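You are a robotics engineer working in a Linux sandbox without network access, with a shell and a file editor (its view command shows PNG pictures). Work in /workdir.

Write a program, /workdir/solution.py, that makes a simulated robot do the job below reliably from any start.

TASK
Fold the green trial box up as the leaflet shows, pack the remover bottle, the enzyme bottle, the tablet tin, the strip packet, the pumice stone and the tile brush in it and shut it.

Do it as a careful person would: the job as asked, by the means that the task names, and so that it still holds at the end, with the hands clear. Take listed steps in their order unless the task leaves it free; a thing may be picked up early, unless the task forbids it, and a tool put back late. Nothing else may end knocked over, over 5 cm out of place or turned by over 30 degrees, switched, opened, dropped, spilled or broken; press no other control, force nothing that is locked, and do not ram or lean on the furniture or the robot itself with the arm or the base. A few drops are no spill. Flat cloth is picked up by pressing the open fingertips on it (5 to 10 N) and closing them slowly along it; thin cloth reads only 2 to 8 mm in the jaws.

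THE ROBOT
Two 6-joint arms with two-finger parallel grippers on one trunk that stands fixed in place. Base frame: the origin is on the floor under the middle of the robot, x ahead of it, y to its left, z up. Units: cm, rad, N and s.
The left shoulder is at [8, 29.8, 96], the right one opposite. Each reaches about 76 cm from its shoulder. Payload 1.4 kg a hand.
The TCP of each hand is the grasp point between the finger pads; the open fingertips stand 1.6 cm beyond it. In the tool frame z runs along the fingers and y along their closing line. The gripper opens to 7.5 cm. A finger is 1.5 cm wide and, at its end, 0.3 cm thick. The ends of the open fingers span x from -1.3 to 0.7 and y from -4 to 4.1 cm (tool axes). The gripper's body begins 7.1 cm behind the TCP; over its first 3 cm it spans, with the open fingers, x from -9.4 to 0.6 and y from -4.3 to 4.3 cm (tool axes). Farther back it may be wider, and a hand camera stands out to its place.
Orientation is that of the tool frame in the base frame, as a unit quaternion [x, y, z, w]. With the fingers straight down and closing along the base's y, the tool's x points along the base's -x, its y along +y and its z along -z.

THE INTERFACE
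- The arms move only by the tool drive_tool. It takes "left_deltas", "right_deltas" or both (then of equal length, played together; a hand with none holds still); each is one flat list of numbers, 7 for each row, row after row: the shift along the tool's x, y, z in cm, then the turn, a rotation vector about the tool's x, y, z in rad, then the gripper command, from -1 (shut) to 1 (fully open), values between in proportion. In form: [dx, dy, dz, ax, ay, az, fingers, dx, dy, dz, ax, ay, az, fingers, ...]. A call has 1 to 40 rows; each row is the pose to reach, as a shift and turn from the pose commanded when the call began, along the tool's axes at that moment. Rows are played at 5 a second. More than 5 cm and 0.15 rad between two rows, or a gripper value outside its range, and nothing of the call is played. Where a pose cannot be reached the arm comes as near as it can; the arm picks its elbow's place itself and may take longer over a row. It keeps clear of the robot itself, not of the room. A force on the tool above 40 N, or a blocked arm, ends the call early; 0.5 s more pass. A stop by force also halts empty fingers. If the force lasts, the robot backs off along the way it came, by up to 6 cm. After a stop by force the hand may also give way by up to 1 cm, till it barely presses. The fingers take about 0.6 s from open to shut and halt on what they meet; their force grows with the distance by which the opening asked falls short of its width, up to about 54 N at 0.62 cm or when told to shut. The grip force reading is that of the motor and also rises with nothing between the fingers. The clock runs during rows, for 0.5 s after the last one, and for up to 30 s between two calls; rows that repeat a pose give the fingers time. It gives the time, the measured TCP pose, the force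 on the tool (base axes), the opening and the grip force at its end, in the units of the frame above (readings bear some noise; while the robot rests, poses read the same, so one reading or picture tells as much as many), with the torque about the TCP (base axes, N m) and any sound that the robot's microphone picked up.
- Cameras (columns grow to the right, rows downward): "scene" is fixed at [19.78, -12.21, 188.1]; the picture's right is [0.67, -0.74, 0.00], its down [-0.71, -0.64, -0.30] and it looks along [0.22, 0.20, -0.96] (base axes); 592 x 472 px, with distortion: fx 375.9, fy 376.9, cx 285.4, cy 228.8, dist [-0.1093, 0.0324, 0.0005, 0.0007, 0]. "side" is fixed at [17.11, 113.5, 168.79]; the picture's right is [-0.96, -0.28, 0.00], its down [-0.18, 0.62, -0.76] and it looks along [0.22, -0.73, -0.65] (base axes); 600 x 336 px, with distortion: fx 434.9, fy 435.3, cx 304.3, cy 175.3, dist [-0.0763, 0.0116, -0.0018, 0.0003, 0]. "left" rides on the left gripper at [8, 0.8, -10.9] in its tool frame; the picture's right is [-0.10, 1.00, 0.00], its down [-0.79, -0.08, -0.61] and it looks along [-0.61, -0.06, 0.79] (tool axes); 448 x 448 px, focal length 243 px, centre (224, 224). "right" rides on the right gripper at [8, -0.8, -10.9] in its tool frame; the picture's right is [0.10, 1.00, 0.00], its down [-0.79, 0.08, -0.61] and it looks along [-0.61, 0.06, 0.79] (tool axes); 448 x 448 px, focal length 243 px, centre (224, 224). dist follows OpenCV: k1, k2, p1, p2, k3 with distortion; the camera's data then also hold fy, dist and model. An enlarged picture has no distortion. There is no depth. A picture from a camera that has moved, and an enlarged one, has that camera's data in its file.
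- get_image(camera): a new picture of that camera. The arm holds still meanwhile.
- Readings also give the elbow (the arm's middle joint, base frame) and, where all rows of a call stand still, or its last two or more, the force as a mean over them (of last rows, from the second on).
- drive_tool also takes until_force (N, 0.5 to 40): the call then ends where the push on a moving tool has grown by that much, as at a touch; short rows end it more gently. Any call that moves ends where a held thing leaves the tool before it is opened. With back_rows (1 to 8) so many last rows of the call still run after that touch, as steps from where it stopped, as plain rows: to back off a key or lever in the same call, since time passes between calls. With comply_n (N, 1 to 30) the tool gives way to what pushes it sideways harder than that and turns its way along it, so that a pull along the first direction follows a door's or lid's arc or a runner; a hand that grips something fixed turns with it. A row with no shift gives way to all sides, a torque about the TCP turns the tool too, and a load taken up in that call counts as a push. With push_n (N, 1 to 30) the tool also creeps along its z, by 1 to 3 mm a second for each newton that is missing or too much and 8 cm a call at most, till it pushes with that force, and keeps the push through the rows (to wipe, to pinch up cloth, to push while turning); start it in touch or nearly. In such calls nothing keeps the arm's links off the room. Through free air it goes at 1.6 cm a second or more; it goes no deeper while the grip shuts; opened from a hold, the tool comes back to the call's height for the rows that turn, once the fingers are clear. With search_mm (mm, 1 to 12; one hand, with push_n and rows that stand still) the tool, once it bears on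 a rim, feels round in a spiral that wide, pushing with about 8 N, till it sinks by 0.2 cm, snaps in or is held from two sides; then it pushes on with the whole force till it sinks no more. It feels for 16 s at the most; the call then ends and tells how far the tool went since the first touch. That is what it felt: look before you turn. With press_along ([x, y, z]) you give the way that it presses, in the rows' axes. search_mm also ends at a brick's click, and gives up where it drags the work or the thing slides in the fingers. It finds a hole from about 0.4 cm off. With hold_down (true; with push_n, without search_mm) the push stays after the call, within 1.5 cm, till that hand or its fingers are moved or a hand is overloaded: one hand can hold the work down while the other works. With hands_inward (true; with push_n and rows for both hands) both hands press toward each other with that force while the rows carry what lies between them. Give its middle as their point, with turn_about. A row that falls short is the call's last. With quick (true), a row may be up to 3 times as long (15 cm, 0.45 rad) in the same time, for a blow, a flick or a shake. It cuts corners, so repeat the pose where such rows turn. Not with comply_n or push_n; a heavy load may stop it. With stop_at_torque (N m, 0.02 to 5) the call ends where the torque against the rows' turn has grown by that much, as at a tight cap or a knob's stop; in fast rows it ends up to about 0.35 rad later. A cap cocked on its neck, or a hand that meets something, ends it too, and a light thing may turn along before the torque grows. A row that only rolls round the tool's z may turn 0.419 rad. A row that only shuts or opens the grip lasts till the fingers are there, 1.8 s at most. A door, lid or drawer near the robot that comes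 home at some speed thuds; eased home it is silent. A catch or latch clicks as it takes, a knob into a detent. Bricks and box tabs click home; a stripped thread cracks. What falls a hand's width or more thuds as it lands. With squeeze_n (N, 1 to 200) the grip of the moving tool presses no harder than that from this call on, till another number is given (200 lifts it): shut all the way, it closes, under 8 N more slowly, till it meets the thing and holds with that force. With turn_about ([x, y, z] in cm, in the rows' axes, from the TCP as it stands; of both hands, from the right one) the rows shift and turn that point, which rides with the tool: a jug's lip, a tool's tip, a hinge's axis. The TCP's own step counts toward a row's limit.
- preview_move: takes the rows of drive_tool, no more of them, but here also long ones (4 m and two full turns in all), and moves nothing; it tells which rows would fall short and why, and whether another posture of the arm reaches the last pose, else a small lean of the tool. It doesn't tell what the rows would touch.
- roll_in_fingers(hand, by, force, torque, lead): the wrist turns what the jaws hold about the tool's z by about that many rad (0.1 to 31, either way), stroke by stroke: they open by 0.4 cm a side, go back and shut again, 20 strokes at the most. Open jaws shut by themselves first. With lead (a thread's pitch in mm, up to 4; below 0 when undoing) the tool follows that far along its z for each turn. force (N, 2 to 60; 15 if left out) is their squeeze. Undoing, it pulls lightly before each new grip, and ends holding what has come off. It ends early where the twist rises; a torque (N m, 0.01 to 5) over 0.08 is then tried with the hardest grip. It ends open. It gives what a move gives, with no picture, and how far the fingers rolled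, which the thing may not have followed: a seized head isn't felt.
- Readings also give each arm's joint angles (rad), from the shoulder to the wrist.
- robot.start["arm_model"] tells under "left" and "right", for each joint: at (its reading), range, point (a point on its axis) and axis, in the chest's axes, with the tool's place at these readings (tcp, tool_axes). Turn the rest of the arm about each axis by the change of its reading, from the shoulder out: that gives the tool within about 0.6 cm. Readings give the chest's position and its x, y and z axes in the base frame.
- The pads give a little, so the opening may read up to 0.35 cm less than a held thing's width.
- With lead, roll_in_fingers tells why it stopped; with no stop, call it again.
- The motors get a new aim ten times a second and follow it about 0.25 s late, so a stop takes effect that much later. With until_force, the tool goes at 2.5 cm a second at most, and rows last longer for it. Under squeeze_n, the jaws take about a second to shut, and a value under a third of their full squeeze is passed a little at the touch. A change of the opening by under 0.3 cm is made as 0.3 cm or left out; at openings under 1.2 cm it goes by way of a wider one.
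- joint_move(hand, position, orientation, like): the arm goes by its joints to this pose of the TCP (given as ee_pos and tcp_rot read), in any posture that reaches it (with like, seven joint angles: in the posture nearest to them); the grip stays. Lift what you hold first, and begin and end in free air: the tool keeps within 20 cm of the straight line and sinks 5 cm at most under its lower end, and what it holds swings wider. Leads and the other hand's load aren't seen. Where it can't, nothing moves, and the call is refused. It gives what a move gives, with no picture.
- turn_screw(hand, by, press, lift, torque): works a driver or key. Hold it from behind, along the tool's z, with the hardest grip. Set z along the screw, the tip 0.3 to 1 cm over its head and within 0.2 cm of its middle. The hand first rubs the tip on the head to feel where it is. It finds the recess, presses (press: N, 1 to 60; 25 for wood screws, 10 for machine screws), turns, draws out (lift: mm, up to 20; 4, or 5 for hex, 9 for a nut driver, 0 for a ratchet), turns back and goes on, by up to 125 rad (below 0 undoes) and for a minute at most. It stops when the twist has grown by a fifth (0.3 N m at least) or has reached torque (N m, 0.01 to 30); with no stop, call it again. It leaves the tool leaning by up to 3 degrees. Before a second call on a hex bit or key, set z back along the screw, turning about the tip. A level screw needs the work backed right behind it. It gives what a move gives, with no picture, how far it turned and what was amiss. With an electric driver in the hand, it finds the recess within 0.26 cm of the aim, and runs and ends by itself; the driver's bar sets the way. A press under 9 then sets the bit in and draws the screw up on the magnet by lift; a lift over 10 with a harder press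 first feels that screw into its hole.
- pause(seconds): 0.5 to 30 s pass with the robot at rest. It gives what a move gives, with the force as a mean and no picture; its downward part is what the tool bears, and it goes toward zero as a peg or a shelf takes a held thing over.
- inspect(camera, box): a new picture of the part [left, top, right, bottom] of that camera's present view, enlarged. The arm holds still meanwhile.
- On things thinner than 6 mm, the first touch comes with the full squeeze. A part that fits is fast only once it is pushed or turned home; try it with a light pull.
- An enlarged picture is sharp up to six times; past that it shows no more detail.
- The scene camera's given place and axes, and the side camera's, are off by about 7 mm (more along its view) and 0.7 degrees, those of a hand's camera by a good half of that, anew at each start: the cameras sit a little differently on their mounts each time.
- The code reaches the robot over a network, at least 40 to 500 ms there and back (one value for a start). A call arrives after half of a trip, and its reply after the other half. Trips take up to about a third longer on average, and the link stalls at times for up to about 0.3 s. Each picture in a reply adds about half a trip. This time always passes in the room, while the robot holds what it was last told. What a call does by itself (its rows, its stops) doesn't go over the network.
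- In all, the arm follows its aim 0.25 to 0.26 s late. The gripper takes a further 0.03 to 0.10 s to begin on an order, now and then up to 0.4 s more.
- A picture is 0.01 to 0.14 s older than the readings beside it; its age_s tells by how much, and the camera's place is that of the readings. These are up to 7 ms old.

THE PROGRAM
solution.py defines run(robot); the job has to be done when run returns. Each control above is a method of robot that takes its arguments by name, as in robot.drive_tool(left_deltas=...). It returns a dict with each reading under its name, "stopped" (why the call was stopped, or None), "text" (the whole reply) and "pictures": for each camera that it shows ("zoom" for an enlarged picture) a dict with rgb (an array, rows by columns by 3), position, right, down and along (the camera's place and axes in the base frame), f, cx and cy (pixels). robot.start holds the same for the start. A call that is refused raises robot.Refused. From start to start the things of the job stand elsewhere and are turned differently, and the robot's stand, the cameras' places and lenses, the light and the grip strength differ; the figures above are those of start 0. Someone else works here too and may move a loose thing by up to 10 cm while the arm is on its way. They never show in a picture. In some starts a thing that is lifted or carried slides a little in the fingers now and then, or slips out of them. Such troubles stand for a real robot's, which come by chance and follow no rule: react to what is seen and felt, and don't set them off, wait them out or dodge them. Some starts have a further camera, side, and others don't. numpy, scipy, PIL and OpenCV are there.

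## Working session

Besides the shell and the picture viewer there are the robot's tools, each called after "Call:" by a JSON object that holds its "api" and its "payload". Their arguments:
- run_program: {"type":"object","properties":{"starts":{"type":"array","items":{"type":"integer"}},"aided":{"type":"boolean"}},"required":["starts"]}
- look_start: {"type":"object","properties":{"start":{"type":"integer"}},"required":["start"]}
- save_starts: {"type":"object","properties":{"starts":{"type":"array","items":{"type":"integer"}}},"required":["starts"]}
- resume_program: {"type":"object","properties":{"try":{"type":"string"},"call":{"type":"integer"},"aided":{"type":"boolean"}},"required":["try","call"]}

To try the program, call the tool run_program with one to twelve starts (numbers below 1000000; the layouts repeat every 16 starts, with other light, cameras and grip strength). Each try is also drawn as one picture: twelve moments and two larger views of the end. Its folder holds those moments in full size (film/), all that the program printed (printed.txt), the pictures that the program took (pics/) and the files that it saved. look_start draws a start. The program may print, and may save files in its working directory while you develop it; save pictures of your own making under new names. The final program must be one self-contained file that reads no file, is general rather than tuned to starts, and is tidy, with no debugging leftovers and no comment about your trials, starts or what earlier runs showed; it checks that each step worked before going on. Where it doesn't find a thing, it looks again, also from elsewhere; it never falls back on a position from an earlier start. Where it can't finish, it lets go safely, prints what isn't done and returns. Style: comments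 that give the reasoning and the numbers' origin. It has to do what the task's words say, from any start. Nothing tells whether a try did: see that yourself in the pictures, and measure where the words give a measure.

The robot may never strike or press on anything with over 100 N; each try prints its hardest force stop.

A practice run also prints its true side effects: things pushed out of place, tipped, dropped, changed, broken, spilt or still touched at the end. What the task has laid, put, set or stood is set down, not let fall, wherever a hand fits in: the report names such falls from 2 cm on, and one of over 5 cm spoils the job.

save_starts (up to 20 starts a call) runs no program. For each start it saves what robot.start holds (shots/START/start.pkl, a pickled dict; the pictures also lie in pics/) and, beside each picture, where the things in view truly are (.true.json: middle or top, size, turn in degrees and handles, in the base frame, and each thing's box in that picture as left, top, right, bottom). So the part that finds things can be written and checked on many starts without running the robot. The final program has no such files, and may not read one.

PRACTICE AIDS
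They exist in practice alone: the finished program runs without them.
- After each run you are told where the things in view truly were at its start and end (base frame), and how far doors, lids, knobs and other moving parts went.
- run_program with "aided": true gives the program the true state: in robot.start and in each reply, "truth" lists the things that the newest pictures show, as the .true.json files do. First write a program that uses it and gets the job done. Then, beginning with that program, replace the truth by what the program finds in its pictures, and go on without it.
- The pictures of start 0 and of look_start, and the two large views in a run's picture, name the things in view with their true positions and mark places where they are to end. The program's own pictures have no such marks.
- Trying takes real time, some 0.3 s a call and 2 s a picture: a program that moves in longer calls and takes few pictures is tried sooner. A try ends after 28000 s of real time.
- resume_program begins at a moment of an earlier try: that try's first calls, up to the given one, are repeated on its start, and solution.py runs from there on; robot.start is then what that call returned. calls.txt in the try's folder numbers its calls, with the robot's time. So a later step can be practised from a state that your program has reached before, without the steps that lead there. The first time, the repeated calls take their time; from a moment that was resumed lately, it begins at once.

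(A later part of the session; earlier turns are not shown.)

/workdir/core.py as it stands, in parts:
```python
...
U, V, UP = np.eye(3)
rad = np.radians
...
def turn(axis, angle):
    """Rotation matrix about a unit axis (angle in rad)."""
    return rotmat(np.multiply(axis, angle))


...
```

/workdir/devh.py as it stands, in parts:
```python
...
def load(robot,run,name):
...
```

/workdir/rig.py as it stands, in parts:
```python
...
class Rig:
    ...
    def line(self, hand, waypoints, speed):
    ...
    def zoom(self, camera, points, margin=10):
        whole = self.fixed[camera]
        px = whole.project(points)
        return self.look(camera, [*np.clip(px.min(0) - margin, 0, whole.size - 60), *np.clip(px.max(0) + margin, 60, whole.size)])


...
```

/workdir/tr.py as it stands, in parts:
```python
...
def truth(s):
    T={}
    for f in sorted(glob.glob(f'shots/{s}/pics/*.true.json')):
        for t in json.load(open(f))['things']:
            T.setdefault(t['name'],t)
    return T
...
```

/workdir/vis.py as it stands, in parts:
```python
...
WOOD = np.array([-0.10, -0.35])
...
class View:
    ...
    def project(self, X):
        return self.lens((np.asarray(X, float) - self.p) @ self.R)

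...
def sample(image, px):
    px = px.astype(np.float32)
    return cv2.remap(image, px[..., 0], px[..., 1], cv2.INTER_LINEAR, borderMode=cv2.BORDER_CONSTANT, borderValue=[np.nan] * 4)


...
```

```bash
cd /workdir && cat devh.py dry.py solution.py tr.py show.sh mont.py
```

```text
"""development harness: logging, truth, checkpoints"""
import numpy as np, pickle, sys, cv2, time, traceback
import core
np.set_printoptions(precision=2,suppress=True,linewidth=220)
FILE=open('log.txt','w')
def say(*a): print(*a,file=FILE,flush=True)
core.LOG[0]=say
from calib import *
SH={'left side':'near','right side':'far','left back ear':'near back ear','right back ear':'far back ear','left front ear':'near front ear','right front ear':'far front ear',
    'front wall':'front','wall top':'top','inner wall':'inner','back wall':'back','lid':'lid','lid flap':'flap','left lid wing':'near wing','right lid wing':'far wing'}
def short(n): return n.replace('near ','n').replace('far ','f').replace('back ear','BE').replace('front ear','FE')
TIMES={}
class Proxy:
    def __init__(s,robot,n=0,truth=None):
        s.r=robot; s.n=n; s.start=robot.start; s.Refused=robot.Refused; s.truth=truth or {}; s.note(robot.start)
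    def note(s,r):
        for t in r.get('truth',[]) or []:
            n=t['name'].replace('green trial box ',''); s.truth[SH.get(n,n)]=dict(t,seen=s.n)
    def __getattr__(s,name):
        def f(**k):
            s.n+=1; t=time.time(); r=getattr(s.r,name)(**k); s.note(r)
            c=TIMES.setdefault(name,[0,0,0]); c[0]+=1; c[1]+=time.time()-t; now=r.get('t',TIMES.get('t',0)); c[2]+=now-TIMES.get('t',now); TIMES['t']=now
            x=[f'{a}:{b}' for a,b in r.items() if not any(w in a for w in('left_','right_','chest','joints allow','pictures','text','truth','taken','times','stop','out of reach')) and a!='t' and b is not None]
            x+=[l for l in r.get('text','').split('\n') if any(w in l for w in('click','sound','heard','thud','microph'))]
            if x: say('   #',s.n,x)
            return r
        return f
    def state(s):
        b=s.truth.get('green trial box')
        if not b: return ''
        return f"[{s.n}] "+' '.join(f"{short(n)}={t['now']:.0f}"+('' if t['seen']>=s.n-2 else '?') for n,t in sorted(s.truth.items()) if 'now' in t and abs(t['now'])>=2)+f" box {b['centre']} {b['yaw']} t{b['tilt']}"
KEYS='error q sent way goal opening force width lag_middle lag_half'.split()
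def save(name,rig,**extra):
    P=rig.robot; b=rig.box
    pickle.dump(dict(n=P.n,truth=P.truth,box=(*b.p[:2],b.yaw),angles=b.angles,hands={h:{k:getattr(H,k) for k in KEYS} for h,H in rig.hands.items()},
        fixed={c:(v.p,v.R) for c,v in rig.fixed.items()},start=rig.start_no,extra=extra,holder=rig.holder and (rig.holder.hand.name,rig.holder.R,rig.holder.point,rig.holder.spot),obstacles=rig.obstacles,edge=getattr(rig,'edge',17),bias=getattr(rig,'bias',None)),open(f'st_{name}.pkl','wb')); say('CHECKPOINT',name,P.n)
def leaflet(x,y,yaw=0.017):
    a,b=np.meshgrid(np.arange(-22.5,23,1.),np.arange(0,31.5,1.))
    return np.stack([b.ravel()*np.sin(rad(32)),a.ravel(),b.ravel()*np.cos(rad(32))],1)@turn(UP,yaw).T+[x,y,TABLE]
def item_cloud(t):
    s=np.array(t['size']); g=np.stack(np.meshgrid(*[np.linspace(-a/2,a/2,int(a)+2) for a in s]),-1).reshape(-1,3)
    return g@turn(UP,rad(t['yaw'])).T+t['centre']
ITEMN=['remover bottle','enzyme bottle','tablet tin','strip packet','pumice stone','tile brush']
def load(robot,run,name):
    st=pickle.load(open(f'/workdir/runs/{run}/st_{name}.pkl','rb'))
    class S: start=pickle.load(open(f'/workdir/shots/{st["start"]}/start.pkl','rb'))
    rig=Rig(S); rig.start_no=st['start']; rig.robot=Proxy(robot,st['n'],st['truth']) if robot else None; rig.box=Box(*st['box'],st['angles']); rig.extra=st['extra']; rig.edge=st.get('edge',17)
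    for h,H in rig.hands.items():
        d=st['hands'][h]
        if 'grip' in d: d['opening']=(d.pop('grip')+1)*3.75
        d['force']=np.r_[d['force'],np.zeros(6-len(d['force']))]; H.__dict__.update(d); H.set_error(d['error'])
    for c,(p,R) in st['fixed'].items(): rig.fixed[c].p,rig.fixed[c].R=p,R
    rig.obstacles=st.get('obstacles') or {'leaflet':leaflet(54.5,3.6),**{n:item_cloud(st['truth'][n]) for n in ITEMN}}
    if st.get('holder'): rig.holder=Finger(rig.hands[st['holder'][0]],rig.box,st['holder'][1]); rig.holder.spot=rig.holder.where()*[1,1,0]
    if st.get('holder') and len(st['holder'])>2: rig.holder.point,rig.holder.spot=st['holder'][2:]
    t=st['truth']['green trial box']
    rig.bias=st.get('bias')
    if rig.bias is None: rig.bias=np.array(st['box'])-[*t['centre'][:2],rad(t['yaw'])]
    return rig
def sync(rig,cams=('scene',),pose=True):
    """take the box's state from the truth (aided runs only)"""
    for c in cams: rig.look(c)
    T=rig.robot.truth; t=T['green trial box']
    if pose: rig.box.place(*(np.array([*t['centre'][:2],rad(t['yaw'])])+rig.bias))
    rig.box.angles={n:T[n]['now'] for n in PANELS if n in T and 'now' in T[n]}
def keep(view,name,box=None,rig=None):
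    im=view.rgb[:,:,::-1].copy(); im=np.clip(im*(110/np.median(im)),0,255).astype(np.uint8)
    pickle.dump((view,box,rig.robot.truth if rig else None,{h:(H.q,H.width) for h,H in rig.hands.items()} if rig else None),open(name+'.pkl','wb'))
    if box is not None:
        for x in outline(view,*box.seen_from(view),panel_poses(box.angles))[2]: cv2.circle(im,tuple(np.round(x).astype(int)),1,(0,0,255),-1)
    cv2.imwrite(name+'.png',im)
def shot(rig,name,c=(0,0,3),half=16,cams=('side',),box=None):
    for cam in cams:
        if cam in HANDS: v=rig.look(cam)
        else: v=rig.zoom(cam,rig.box.at(*c)+half*np.array([[1,0,0],[-1,0,0],[0,1,0],[0,-1,0],[0,0,.5]]),0)
        keep(v,f'{name}_{cam}',box,rig)
    say(name,rig.robot.state())
def hush(): core.LOG[0]=lambda *a: say(*a) if a and a[0]=='STOP' else None
def guard(f):
    def run(robot):
        t=time.time(); say('began',time.strftime('%H:%M:%S'))
        try: f(robot)
        except Exception: say("EXC",[f"{f.name}:{f.lineno}" for f in traceback.extract_tb(sys.exc_info()[2])][1:],repr(sys.exc_info()[1]))
        say('took %.0f s'%(time.time()-t),'calls,real,robot:',{k:np.round(v).tolist() for k,v in TIMES.items()})
    return run
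def explain(rig,ways,walls=(),others=()):
    for w in ways:
        q=w.joints()
        if q is None: print('  no ik'); continue
        H=w.hand; c,a,r,sl=b=H.body(q,w.width,w.force)
        print('  q',q,'plate %.1f %.1f'%(plate_gap(c,r),plate_gap(a,r)),'slack %.1f'%sl,'table %.1f'%((c[8:,2]-r[8:]).min()-TABLE),
          ' '.join('%s %.1f'%(k[:4],Cloud(o).gap(c,r)) for k,o in rig.obstacles.items() if Cloud(o).gap(c,r)<3),'walls %.1f'%Cloud(*walls).gap(c[8:],r[8:]),'other %.1f'%min([mutual_gap(b,o) for o in others]+[99]))
def off(H):
    (p,R),(p2,R2)=H.chain(H.q)[:2],H.chain(H.sent)[:2]
    return f"off {np.linalg.norm(p2-p):.1f} rot {np.linalg.norm(rotvec(R.T@R2)):.2f} dq {H.sent-H.q} F {H.felt.round(1)}"
def ang(rig,*names,cam='right'):
    rig.look(cam); T=rig.robot.truth
    return [T[n]['now'] if n in T and T[n]['seen']==rig.robot.n else None for n in names]
def which(robot):
    import glob
    for s in range(16):
        S=pickle.load(open(f'/workdir/shots/{s}/start.pkl','rb'))
        if np.allclose(S['left_joint angles'],robot.start['left_joint angles'],atol=.01): return s
def begin(robot):
    rig=Rig(Proxy(robot)); rig.start_no=which(robot); return rig
def hooks(rig,pics=(),skip='zz'):
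    import fold
    def look(name,cam=None):
        cam=cam or (rig.holder.hand.other.name if rig.holder else 'scene')
        v=rig.look(cam); T=rig.robot.truth; n=rig.robot.n
        if name in pics:
            if name=='shut' and 'side' in rig.fixed: keep(rig.zoom('side',rig.box.at(0,0,7)+16*np.array([[1,0,0],[-1,0,0],[0,1,0],[0,-1,0],[0,0,.6]]),0),f'{name}{n}_side')
            keep(v,f'{name}{n}_{cam}')
        tab=''
        if name=='roll' and all(k in T and T[k]['seen']==n for k in('front','top','inner')):
            a=np.cumsum(np.radians([T[k]['now'] for k in('front','top','inner')])); tab=f" tab {[-9.15,.125]+np.array([-np.cos(a),np.sin(a)])@[5.33,.69,5.42]}"
        return ' '.join(f"{short(k)}={t['now']:.0f}" for k,t in sorted(T.items()) if 'now' in t and t['seen']>=n and skip not in k and abs(t['now'])>1)+tab
    def angle(name):
        T=rig.robot.truth
        for cam in ('scene','left','right'):
            if name in T and T[name]['seen']==rig.robot.n: break
            rig.look(cam)
        return T[name]['now']
    def item(kind,guess):
        rig.zoom('scene',guess.p+np.array([[6,6,0],[-6,-6,0],[6,-6,0],[-6,6,0]])); t=rig.robot.truth[kind.name]
        if t['seen']<rig.robot.n: rig.park(rig.right); rig.park(rig.left); rig.look('scene'); t=rig.robot.truth[kind.name]
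        say('item',t['centre'],t['yaw'],guess.p)
        return Frame(*(t['centre'][:2]+rig.bias[:2]),rad(t['yaw'])) if t['seen']==rig.robot.n else guess
    fold.LOOK[:]=look,angle,item
def truths(rig,*names):
    """true angles of these parts, from small zooms on them"""
    T=rig.robot.truth; n0=rig.robot.n; out={}
    for n in names:
        for cam in rig.fixed:
            if n in T and T[n]['seen']>n0: break
            c=rig.box.cloud([n]).mean(0); rig.zoom(cam,c+np.array([[2,2,0],[-2,-2,0],[2,-2,0],[-2,2,0]]),4)
        out[short(n)]=T[n]['now'] if n in T and T[n]['seen']>n0 else None
    return out
def see(rig,name,free,spans=(30,20,12,8,5,3),take=True):
    m=rig.box; b=Box(*m.p[:2],m.yaw,m.angles); v=rig.zoom('scene',b.cloud(),25); r=fit_box(b,[v],free,spans=spans); keep(v,name,b,rig); t=rig.robot.truth['green trial box']
    say('SEE',name,r and (r['n'],r['good']),'moved',b.p[:2]-m.p[:2],np.degrees(b.yaw-m.yaw).round(1),'now',b.p[:2]-rig.bias[:2],np.degrees(b.yaw-rig.bias[2]).round(1),{short(n):round(b.angles.get(n,0)) for n in free},'TRUE',t['centre'],t['yaw'],t['tilt'],truths(rig,*[n for n in free if n!='base']))
    if take: m.place(*b.p[:2],b.yaw); m.angles=b.angles
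"""dry run of solution.py against a robot that is always where it is told to be"""
import os,sys,pickle,time; os.makedirs('/tmp/dry',exist_ok=True); os.chdir('/tmp/dry'); sys.path.insert(0,'/workdir')
import devh, rig, solution
S=pickle.load(open(f'/workdir/shots/{sys.argv[1] if len(sys.argv)>1 else 10}/start.pkl','rb'))
class Fake:
    start=S; Refused=Exception
    def reply(s,**k): return {**{a:b for a,b in S.items() if a not in('arm_model','pictures')},'pictures':{}}
    drive_tool=pause=joint_move=reply
    def get_image(s,camera,**k): return {'pictures':{camera:S['pictures'][camera]}}
    inspect=get_image
rig.Rig.read=lambda s,r: setattr(s,'reply',r)
play=rig.Rig.play
def p(s,*a,**k):
    play(s,*a,**k)
    for h in s.hands.values():
        h.q=h.goal+h.way*h.backlash; h.width=h.opening; b=h.body_now(); g=rig.mutual_gap(b,h.other.body_now())
        if b.slack<0 or g<1: devh.say('DRY tight',h.name,round(b.slack,1),round(g,1))
rig.Rig.play=p
import calib; calib.add_shot.__code__=(lambda hand,view,box:True).__code__; calib.calibrate.__code__=(lambda hand:0.0).__code__
devh.see.__code__=(lambda rig,name,free,spans=0,take=0:None).__code__
devh.sync.__code__=(lambda rig,cams=0,pose=0:None).__code__
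t=time.time(); solution.run(Fake()); print(''.join(l for l in open('log.txt') if len(sys.argv)>2 or l.startswith(('EXC','DRY','PLAN')))[:3000],'dry %.0f s'%(time.time()-t))
import sys; sys.path.insert(0,'/workdir')
from devh import *
from pack import *
@guard
def run(robot):
    rig=load(robot,'059_start10','packed'); hooks(rig,('shut',),'ear')
    core.LOG[0]=lambda *a: say(*a) if not a[0].startswith('   ') else None
    shut_lid(rig); rig.left.astray=True; rig.park(rig.left); rig.park(rig.right); rig.pause(10); see(rig,'shut',('back','lid','flap')); shot(rig,'end',cams=('scene',))
import json,glob
def truth(s):
    T={}
    for f in sorted(glob.glob(f'shots/{s}/pics/*.true.json')):
        for t in json.load(open(f))['things']:
            T.setdefault(t['name'],t)
    return T
if __name__=='__main__':
  for s in range(16):
    T=truth(s)
    print(s, end=' ')
    for n in ['green trial box','remover bottle','enzyme bottle','tablet tin','strip packet','pumice stone','tile brush']:
        t=T.get(n)
        print(n[:5], t and (t['centre'][:2], t['yaw']), end=' ')
    print(T['green trial box']['size'], T['green trial box']['centre'][2])
  names=set()
  for s in range(16):
    for n,t in truth(s).items(): names.add((n,tuple(t.get('size',()))))
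  for n in sorted(names): print(n)
#!/bin/bash
# show.sh cols scale : log + montage of the pictures saved by the last run
cd /workdir; R=$(ls -d runs/* | tail -1); echo $R; cut -c1-260 $R/log.txt; rm -f v/a.png
F=$(ls -tr $R/*.png | grep -v film.png); [ -n "$F" ] && python3 mont.py v/a.png ${1:-4} ${2:-0.6} $F; true
import sys, cv2, numpy as np, os
def mont(out, files, cols=2, scale=1.0, label=True):
    ims=[cv2.imread(f) if isinstance(f,str) else f for f in files]
    ims=[cv2.resize(i,None,fx=scale,fy=scale,interpolation=cv2.INTER_AREA if scale<1 else cv2.INTER_CUBIC) for i in ims]
    h=max(i.shape[0] for i in ims); w=max(i.shape[1] for i in ims)
    rows=(len(ims)+cols-1)//cols
    M=np.zeros((rows*h,cols*w,3),np.uint8)
    for k,i in enumerate(ims):
        r,c=divmod(k,cols); M[r*h:r*h+i.shape[0],c*w:c*w+i.shape[1]]=i
        if label and isinstance(files[k],str): cv2.putText(M,os.path.basename(files[k])[:-4],(c*w+4,r*h+14),0,0.5,(0,255,255),1)
    cv2.imwrite(out,M)
if __name__=='__main__':
    mont(sys.argv[1], sys.argv[4:], int(sys.argv[2]), float(sys.argv[3]))
```

```bash
cd /workdir && ls runs/059_start10/pics | grep png | tr '\n' ' ' && python3 tr.py | cut -c1-250 | head -16
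```

```text
299_zoom.png 301_zoom.png 302_zoom.png 303_scene.png 306_left.png 308_left.png 310_left.png 316_zoom.png 317_zoom.png 318_zoom.png 319_scene.png 321_right.png 325_right.png 329_right.png 334_right.png 338_right.png 342_right.png 348_left.png 352_left.png 356_left.png 361_left.png 365_left.png 369_left.png 373_zoom.png 374_zoom.png 375_zoom.png 376_scene.png 381_left.png 382_zoom.png 384_left.png 385_zoom.png 387_right.png 388_zoom.png 390_right.png 391_zoom.png 393_right.png 394_zoom.png 396_right.png 397_zoom.png 399_right.png 400_zoom.png 402_right.png 403_zoom.png 408_zoom.png 409_zoom.png 410_zoom.png 411_zoom.png 0 green ([41.0, 8.8], -27.0) remov ([63.2, -25.5], 8.0) enzym ([40.5, -22.9], 1.0) table ([70.9, -14.8], -27.0) strip ([32.8, 47.5], 59.0) pumic ([30.7, 33.3], 21.0) tile  ([71.2, 42.6], 166.0) [20.3, 18.3, 0.3] 74.1
1 green ([38.1, 4.5], 36.0) remov ([39.3, -44.7], -175.0) enzym ([45.1, -32.1], 176.0) table ([58.4, -19.8], 15.0) strip ([56.0, 28.5], 0.0) pumic ([53.2, 46.0], -110.0) tile  ([59.6, 17.5], 80.0) [20.3, 18.3, 0.3] 74.1
2 green ([29.5, -1.6], 12.0) remov ([30.8, -33.1], -115.0) enzym ([61.3, -38.8], -172.0) table ([49.5, -27.7], 4.0) strip ([38.6, 54.0], -76.0) pumic ([42.6, 30.1], -69.0) tile  ([30.2, 41.7], -74.0) [20.3, 18.3, 0.3] 74.1
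3 green ([34.7, -4.8], 27.0) remov ([23.4, -30.7], -3.0) enzym ([37.2, -38.8], -171.0) table ([58.1, -25.8], -64.0) strip ([38.0, 54.8], -22.0) pumic ([28.4, 40.9], -159.0) tile  ([47.1, 38.1], 56.0) [20.3, 18.3, 0.3] 74.1
4 green ([29.5, 9.7], -3.0) remov ([25.9, -16.3], -43.0) enzym ([35.2, -28.6], -17.0) table ([46.0, -23.8], 109.0) strip ([23.5, 53.5], 143.0) pumic ([53.2, 49.1], 81.0) tile  ([48.2, 39.6], -46.0) [20.3, 18.3, 0.3] 74.1
5 green ([45.1, 10.2], -12.0) remov ([34.0, -32.5], -116.0) enzym ([62.7, -22.3], 155.0) table ([49.1, -18.5], -179.0) strip ([68.6, 45.9], -176.0) pumic ([38.6, 51.9], 125.0) tile  ([53.8, 59.0], 64.0) [20.3, 18.3, 0.3] 74.1
6 green ([29.6, -2.5], 15.0) remov ([23.9, -31.9], -79.0) enzym ([42.5, -34.0], -1.0) table ([47.7, -23.8], 89.0) strip ([27.2, 53.5], 70.0) pumic ([36.7, 36.2], 140.0) tile  ([58.3, 35.4], 143.0) [20.3, 18.3, 0.3] 74.1
7 green ([31.2, 6.2], 20.0) remov ([28.4, -26.0], 64.0) enzym ([50.8, -18.3], 24.0) table ([39.8, -27.6], 167.0) strip ([41.6, 48.7], 140.0) pumic ([29.8, 58.3], 81.0) tile  ([43.2, 38.1], 105.0) [20.3, 18.3, 0.3] 74.1
8 green ([43.6, 6.9], 26.0) remov ([33.0, -28.1], 24.0) enzym ([46.8, -31.3], -119.0) table ([67.8, -33.0], -31.0) strip ([67.3, 24.8], -2.0) pumic ([51.6, 42.9], 46.0) tile  ([43.4, 53.3], -77.0) [20.3, 18.3, 0.3] 74.1
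9 green ([40.4, -6.6], 9.0) remov ([33.5, -30.2], -33.0) enzym ([44.4, -40.0], 113.0) table ([59.1, -42.0], -84.0) strip ([55.1, 31.3], 145.0) pumic ([73.4, 25.4], 34.0) tile  ([62.3, 0.5], 66.0) [20.3, 18.3, 0.3] 74.1
10 green ([35.3, -3.2], -3.0) remov ([20.6, -25.1], 98.0) enzym ([29.5, -32.4], 48.0) table ([58.4, -28.1], 80.0) strip ([35.9, 50.6], 174.0) pumic ([30.2, 43.3], 57.0) tile  ([49.2, 33.8], 117.0) [20.3, 18.3, 0.3] 74.1
11 green ([52.8, 3.5], 22.0) remov ([36.5, -21.3], 127.0) enzym ([50.0, -33.0], 62.0) table ([64.7, -21.1], 88.0) strip ([54.2, 55.2], -159.0) pumic ([42.2, 53.1], 152.0) tile  ([64.5, 31.3], -6.0) [20.3, 18.3, 0.3] 74.1
12 green ([46.5, -9.5], 30.0) remov ([33.7, -52.8], -69.0) enzym ([30.1, -38.8], 93.0) table ([57.2, -50.5], 96.0) strip ([36.9, 33.1], 55.0) pumic ([57.4, 18.0], 139.0) tile  ([60.2, 36.3], -65.0) [20.3, 18.3, 0.3] 74.1
13 green ([40.9, 2.8], -32.0) remov ([37.8, -36.7], -162.0) enzym ([25.2, -30.9], 87.0) table ([52.7, -25.4], -133.0) strip ([28.5, 47.2], 28.0) pumic ([44.9, 44.3], 53.0) tile  ([64.4, 44.6], 0.0) [20.3, 18.3, 0.3] 74.1
14 green ([28.8, -0.6], 8.0) remov ([30.0, -41.8], 33.0) enzym ([40.6, -31.6], 161.0) table ([51.2, -21.2], -146.0) strip ([46.1, 45.4], 129.0) pumic ([22.9, 47.1], -2.0) tile  ([33.0, 44.2], 159.0) [20.3, 18.3, 0.3] 74.1
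15 green ([46.2, -7.6], 36.0) remov ([52.3, -53.1], 165.0) enzym ([58.6, -36.4], 168.0) table ([38.5, -51.4], 142.0) strip ([38.2, 39.0], -69.0) pumic ([60.7, 27.0], 104.0) tile  ([70.8, 20.6], 60.0) [20.3, 18.3, 0.3] 74.1
```

```bash
cd /workdir && P=runs/059_start10/pics && python3 mont.py v/a.png 3 0.9 $P/321_right.png $P/329_right.png $P/338_right.png $P/348_left.png $P/356_left.png $P/365_left.png && python3 - <<'E'
import cv2,pickle,numpy as np,sys
sys.path.insert(0,'/workdir')
from vis import *
from tr import truth
N=['remover bottle','enzyme bottle','tablet tin','strip packet','pumice stone','tile brush']
rows=[]
for n in N:
    row=[]
    for s in range(0,16,2):
        S=pickle.load(open(f'shots/{s}/start.pkl','rb')); t=truth(s).get(n); pic=S['pictures']['scene']; v=View(pic)
        g=np.dstack([*np.meshgrid(np.arange(-7,7,.1),np.arange(-5,5,.1)),np.zeros((100,140))])@turn(UP,rad(t['yaw'])).T+t['centre']+UP
        row.append(np.nan_to_num(sample(pic['rgb'].astype(np.float32),v.project(g))))
    rows.append(np.hstack(row))
cv2.imwrite('v/b.png',np.vstack(rows)[:,:,::-1])
E
```

```text
[ WARN:0@1.823] global loadsave.cpp:1063 imwrite_ Unsupported depth image for selected encoder is fallbacked to CV_8U.
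```

View /workdir/v/a.png

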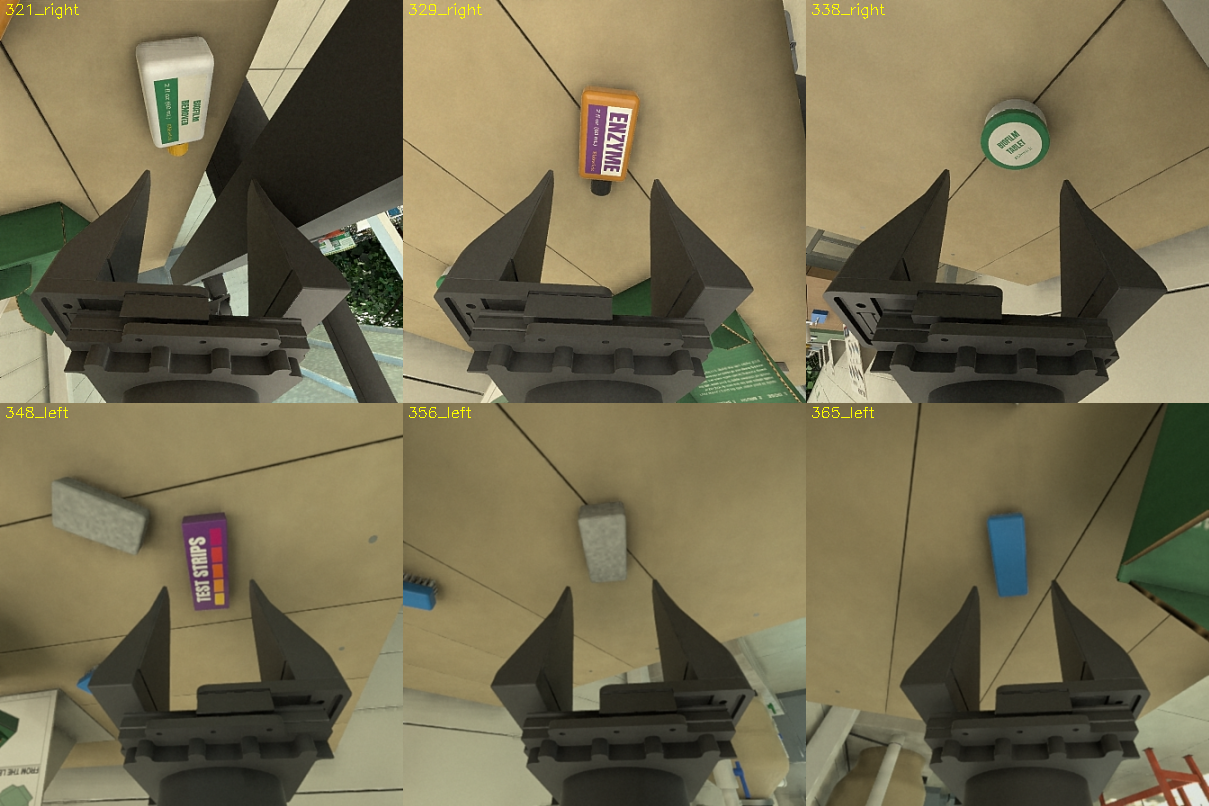

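View /workdir/v/b.png

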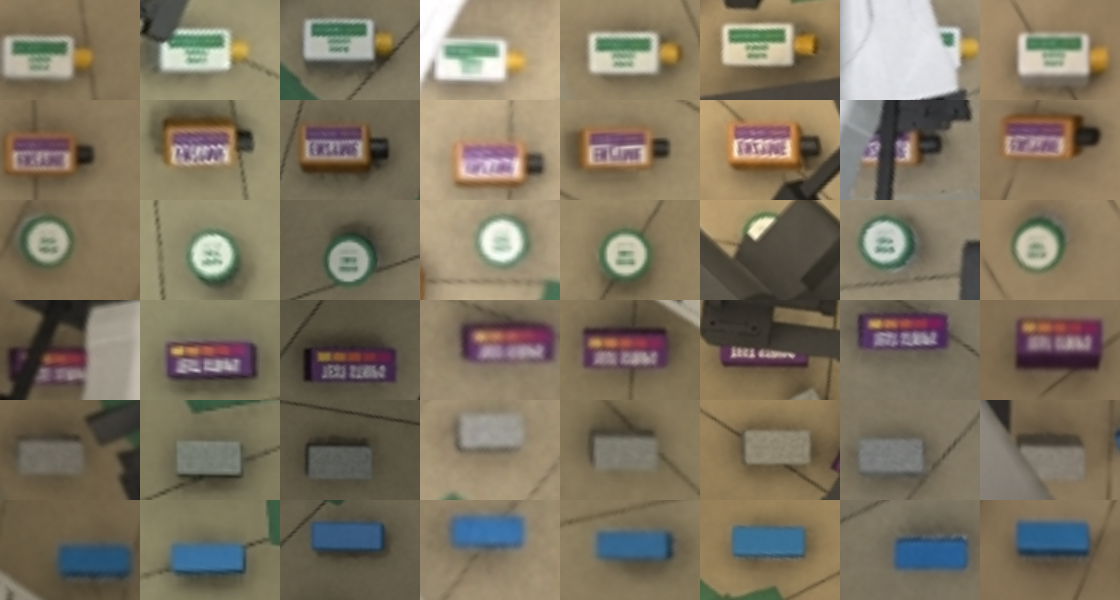

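```bash
cd /workdir && cat > /tmp/col.py <<'E'
import cv2,pickle,numpy as np,sys,json,glob
sys.path.insert(0,'/workdir')
from rig import *
np.set_printoptions(precision=2,suppress=True,linewidth=220)
def pic(f):
    d=json.load(open(f[:-4]+'.json')); d['rgb']=cv2.imread(f)[:,:,::-1]; return d
P='runs/059_start10/pics/'
import matplotlib; matplotlib.use('Agg'); import matplotlib.pyplot as plt
fig,ax=plt.subplots(2,4,figsize=(16,8))
for a,(f,b) in zip(ax.ravel(),[('321_right',(145,35,245,180)),('329_right',(190,95,265,222)),('338_right',(190,103,275,192)),('348_left',(198,118,260,235)),('356_left',(190,105,255,203)),('365_left',(195,118,252,220)),('365_left',(340,30,447,230)),('365_left',(10,10,190,250))]):
    p=pic(P+f+'.png'); v=View(p); w=np.nanmedian(v.tint[20:200,:].reshape(-1,2),0); v=View(p,WOOD+w)
    t=v.tint[b[1]:b[3],b[0]:b[2]].reshape(-1,2); c=v.rgb[b[1]:b[3],b[0]:b[2]].reshape(-1,3)/255
    a.scatter(t[:,0],t[:,1],c=np.clip(c,0,1),s=3); a.set_xlim(-1.3,1.5); a.set_ylim(-1.7,1.7); a.grid(); a.set_title(f+str(w.round(2)))
plt.tight_layout(); plt.savefig('v/a.png',dpi=75)
E
python3 /tmp/col.py; python3 -c "
from tr import truth
T=truth(10)
for n in ['remover bottle','enzyme bottle','tablet tin','strip packet','pumice stone','tile brush']: print(T[n])"
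```

```text
{'name': 'remover bottle', 'centre': [20.6, -25.1, 75.1], 'size': [9.0, 4.2, 2.3], 'yaw': 98.0, 'tilt': 0, 'foot_top_z': [74.0, 76.3]}
{'name': 'enzyme bottle', 'centre': [29.5, -32.4, 75.1], 'size': [9.0, 4.2, 2.3], 'yaw': 48.0, 'tilt': 0, 'foot_top_z': [74.0, 76.3]}
{'name': 'tablet tin', 'centre': [58.4, -28.1, 75.1], 'size': [5.2, 5.2, 2.3], 'yaw': 80.0, 'tilt': 0, 'foot_top_z': [74.0, 76.3]}
{'name': 'strip packet', 'centre': [35.9, 50.6, 75.0], 'size': [8.5, 3.4, 2.0], 'yaw': 174.0, 'tilt': 0, 'foot_top_z': [74.0, 76.0], 'box': [242, 164, 268, 215]}
{'name': 'pumice stone', 'centre': [30.2, 43.3, 75.1], 'size': [6.5, 3.4, 2.2], 'yaw': 57.0, 'tilt': 0, 'foot_top_z': [74.0, 76.2], 'box': [184, 139, 230, 180]}
{'name': 'tile brush', 'centre': [49.2, 33.8, 75.1], 'size': [7.2, 2.8, 2.3], 'yaw': 117.0, 'tilt': 0, 'foot_top_z': [74.0, 76.3], 'box': [176, 239, 187, 258]}Traceback (most recent call last):
  File "/tmp/col.py", line 8, in <module>
    import matplotlib; matplotlib.use('Agg'); import matplotlib.pyplot as plt
    ^^^^^^^^^^^^^^^^^
ModuleNotFoundError: No module named 'matplotlib'
```

View /workdir/v/a.png

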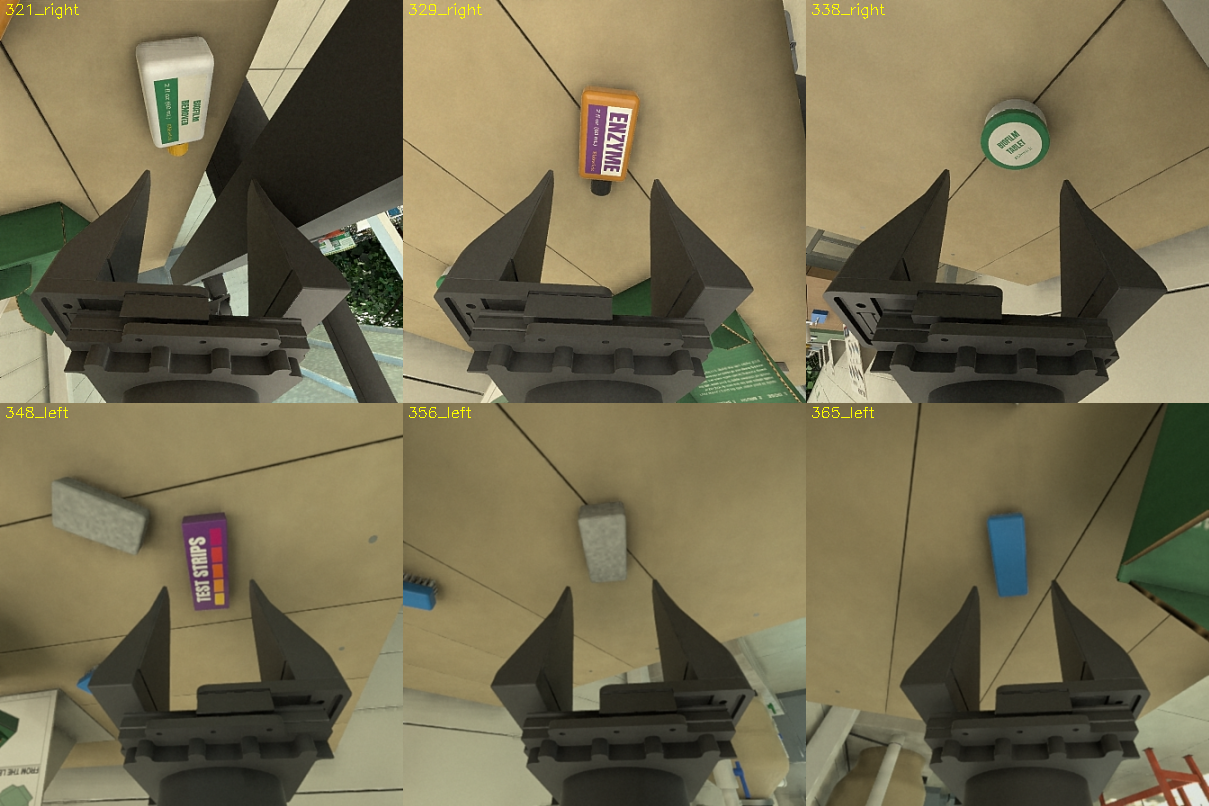

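```bash
cd /workdir && cat > /tmp/col.py <<'E'
import cv2,pickle,numpy as np,sys,json,glob
sys.path.insert(0,'/workdir')
from rig import *
np.set_printoptions(precision=2,suppress=True,linewidth=220)
def pic(f):
    d=json.load(open(f[:-4]+'.json')); d['rgb']=cv2.imread(f)[:,:,::-1]; return d
P='runs/059_start10/pics/'
ims=[]
for (f,b) in [('321_right',(145,35,245,180)),('329_right',(190,95,265,222)),('338_right',(190,103,275,192)),('348_left',(198,118,260,235)),('356_left',(190,105,255,203)),('365_left',(195,118,252,220)),('365_left',(340,30,447,230)),('365_left',(10,10,190,250))]:
    p=pic(P+f+'.png'); v=View(p); w=np.nanmedian(v.tint[20:200,:].reshape(-1,2),0); v=View(p,WOOD+w)
    t=v.tint[b[1]:b[3],b[0]:b[2]].reshape(-1,2); c=v.rgb[b[1]:b[3],b[0]:b[2]].reshape(-1,3)
    im=np.full((340,280,3),200,np.uint8)
    for g in np.arange(-1.5,1.6,.5): cv2.line(im,(int(130+100*g),0),(int(130+100*g),340),(150,150,150) if g else (0,0,0)); cv2.line(im,(0,int(170-100*g)),(280,int(170-100*g)),(150,150,150) if g else (0,0,0))
    for (x,y),k in zip(t,c):
        if np.isfinite(x): cv2.circle(im,(int(130+100*x),int(170-100*y)),1,[int(a) for a in k[::-1]],-1)
    ims.append(im); print(f,w,np.isnan(t[:,0]).mean().round(2))
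cv2.imwrite('v/a.png',np.vstack([np.hstack(ims[:4]),np.hstack(ims[4:])]))
E
python3 /tmp/col.py
```

```text
321_right [ 0.   -0.01] 0.0
329_right [-0.02 -0.09] 0.02
338_right [-0.01 -0.07] 0.02
348_left [ 0.01 -0.08] 0.0
356_left [ 0.01 -0.1 ] 0.08
365_left [ 0.01 -0.11] 0.04
365_left [ 0.01 -0.11] 0.0
365_left [ 0.01 -0.11] 0.02
```

View /workdir/v/a.png

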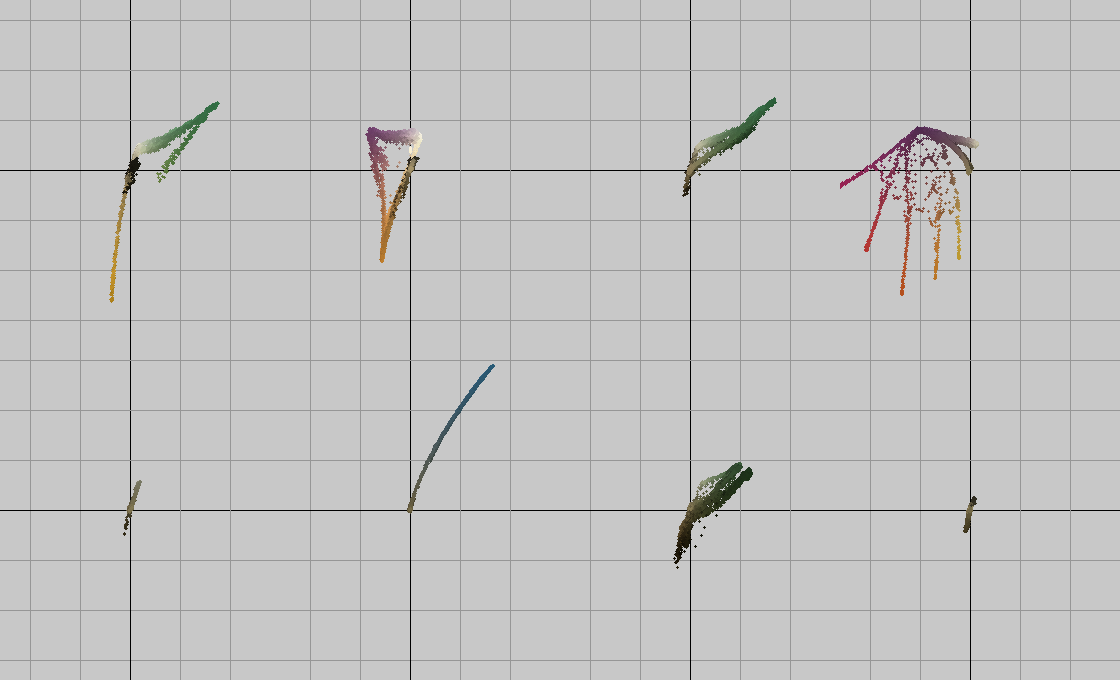

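```bash
cd /workdir && python3 - <<'E'
import pickle,numpy as np,glob,cv2
from tr import truth
np.set_printoptions(precision=2,suppress=True,linewidth=220)
names=set()
for s in range(16):
    for n,t in truth(s).items(): names.add(n)
print(sorted(n for n in names if 'green' not in n))
st=pickle.load(open('runs/059_start10/st_flap.pkl','rb'))
for h in ('left','right'): print(st['hands'][h]['error']*np.r_[[1000]*9,[1]*6,[1000]*3])
print(st['bias'],st['edge'])
for f in glob.glob('runs/059_start10/pics/*zoom.png')[:6]: print(cv2.imread(f).shape,end=' ')
for s in range(16):
    S=pickle.load(open(f'shots/{s}/start.pkl','rb')); T=truth(s); L=[t for n,t in T.items() if 'leaflet' in n]
    print(s,np.round(S['pictures']['scene']['position']),np.round(S['pictures']['side']['position']),L and (L[0]['centre'],L[0]['yaw']))
E
```

```text
['enzyme bottle', 'pumice stone', 'remover bottle', 'strip packet', 'tablet tin', 'tile brush']
[  8.27  15.69   8.29  32.57  10.13  34.32  -1.57 -16.15  -0.34   1.85   0.4   -0.34   0.79  -0.33  -0.64  -2.15  -3.35  -2.25]
[ -5.93  26.46   3.58   6.48  -4.98   9.9    6.56 -20.47  -0.18   0.95   0.26  -0.52   0.1    0.06  -0.08 -12.08   2.88   2.25]
[ 0.57  0.28 -0.01] 17
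(476, 592, 3) (332, 600, 3) (332, 600, 3) (476, 592, 3) (476, 592, 3) (332, 600, 3) 0 [ 20. -12. 188.] [ 17. 114. 169.] []
1 [ 23.  29. 182.] [ 80. -48. 163.] []
2 [ 70.  20. 188.] [ 27.  98. 143.] []
3 [ -6.  11. 218.] [ 17.  80. 157.] []
4 [ 63.  22. 183.] [-30. -82. 229.] []
5 [ 18. -12. 183.] [ 81. -50. 157.] []
6 [ 36.  -0. 188.] [ -9.  77. 198.] []
7 [ 15.  22. 188.] [ 72. -36. 173.] []
8 [ 63. -14. 187.] [  3.  82. 153.] []
9 [ 30. -37. 180.] [-43.  62. 220.] []
10 [ 15.  19. 185.] [-43. 105. 213.] []
11 [ 25.   9. 187.] [ 50.  95. 138.] []
12 [ 27.   0. 187.] [ 35.  62. 162.] []
13 [ -6. -16. 214.] [ 72. -68. 138.] []
14 [  2.   0. 148.] [ 60. 110. 161.] []
15 [ 58.   2. 186.] [ 35. -90. 139.] []
```

```bash
cd /workdir && python3 mont.py v/a.png 3 0.7 runs/043_start{2,8,11,12,14,15}/pics/$(ls runs/043_start2/pics | grep scene.png | sed -n 2p); ls runs/043_start2/pics | grep png | head -8; ls -d runs/043*
```

```text
000_left.png
000_right.png
000_scene.png
000_side.png
003_scene.png
004_zoom.png
005_zoom.png
006_zoom.png
runs/043_start0
runs/043_start1
runs/043_start11
runs/043_start12
runs/043_start13
runs/043_start15
runs/043_start2
runs/043_start3
runs/043_start4
runs/043_start5
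runs/043_start6
runs/043_start8[ WARN:0@0.034] global loadsave.cpp:275 findDecoder imread_('runs/043_start11/pics/003_scene.png'): can't open/read file: check file path/integrity
[ WARN:0@0.034] global loadsave.cpp:275 findDecoder imread_('runs/043_start12/pics/003_scene.png'): can't open/read file: check file path/integrity
[ WARN:0@0.034] global loadsave.cpp:275 findDecoder imread_('runs/043_start14/pics/003_scene.png'): can't open/read file: check file path/integrity
[ WARN:0@0.034] global loadsave.cpp:275 findDecoder imread_('runs/043_start15/pics/003_scene.png'): can't open/read file: check file path/integrity
Traceback (most recent call last):
  File "/workdir/mont.py", line 13, in <module>
    mont(sys.argv[1], sys.argv[4:], int(sys.argv[2]), float(sys.argv[3]))
    ~~~~^^^^^^^^^^^^^^^^^^^^^^^^^^^^^^^^^^^^^^^^^^^^^^^^^^^^^^^^^^^^^^^^^
  File "/workdir/mont.py", line 4, in mont
    ims=[cv2.resize(i,None,fx=scale,fy=scale,interpolation=cv2.INTER_AREA if scale<1 else cv2.INTER_CUBIC) for i in ims]
         ~~~~~~~~~~^^^^^^^^^^^^^^^^^^^^^^^^^^^^^^^^^^^^^^^^^^^^^^^^^^^^^^^^^^^^^^^^^^^^^^^^^^^^^^^^^^^^^^^
cv2.error: OpenCV(4.12.0) /io/opencv/modules/imgproc/src/resize.cpp:4208: error: (-215:Assertion failed) !ssize.empty() in function 'resize'
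```

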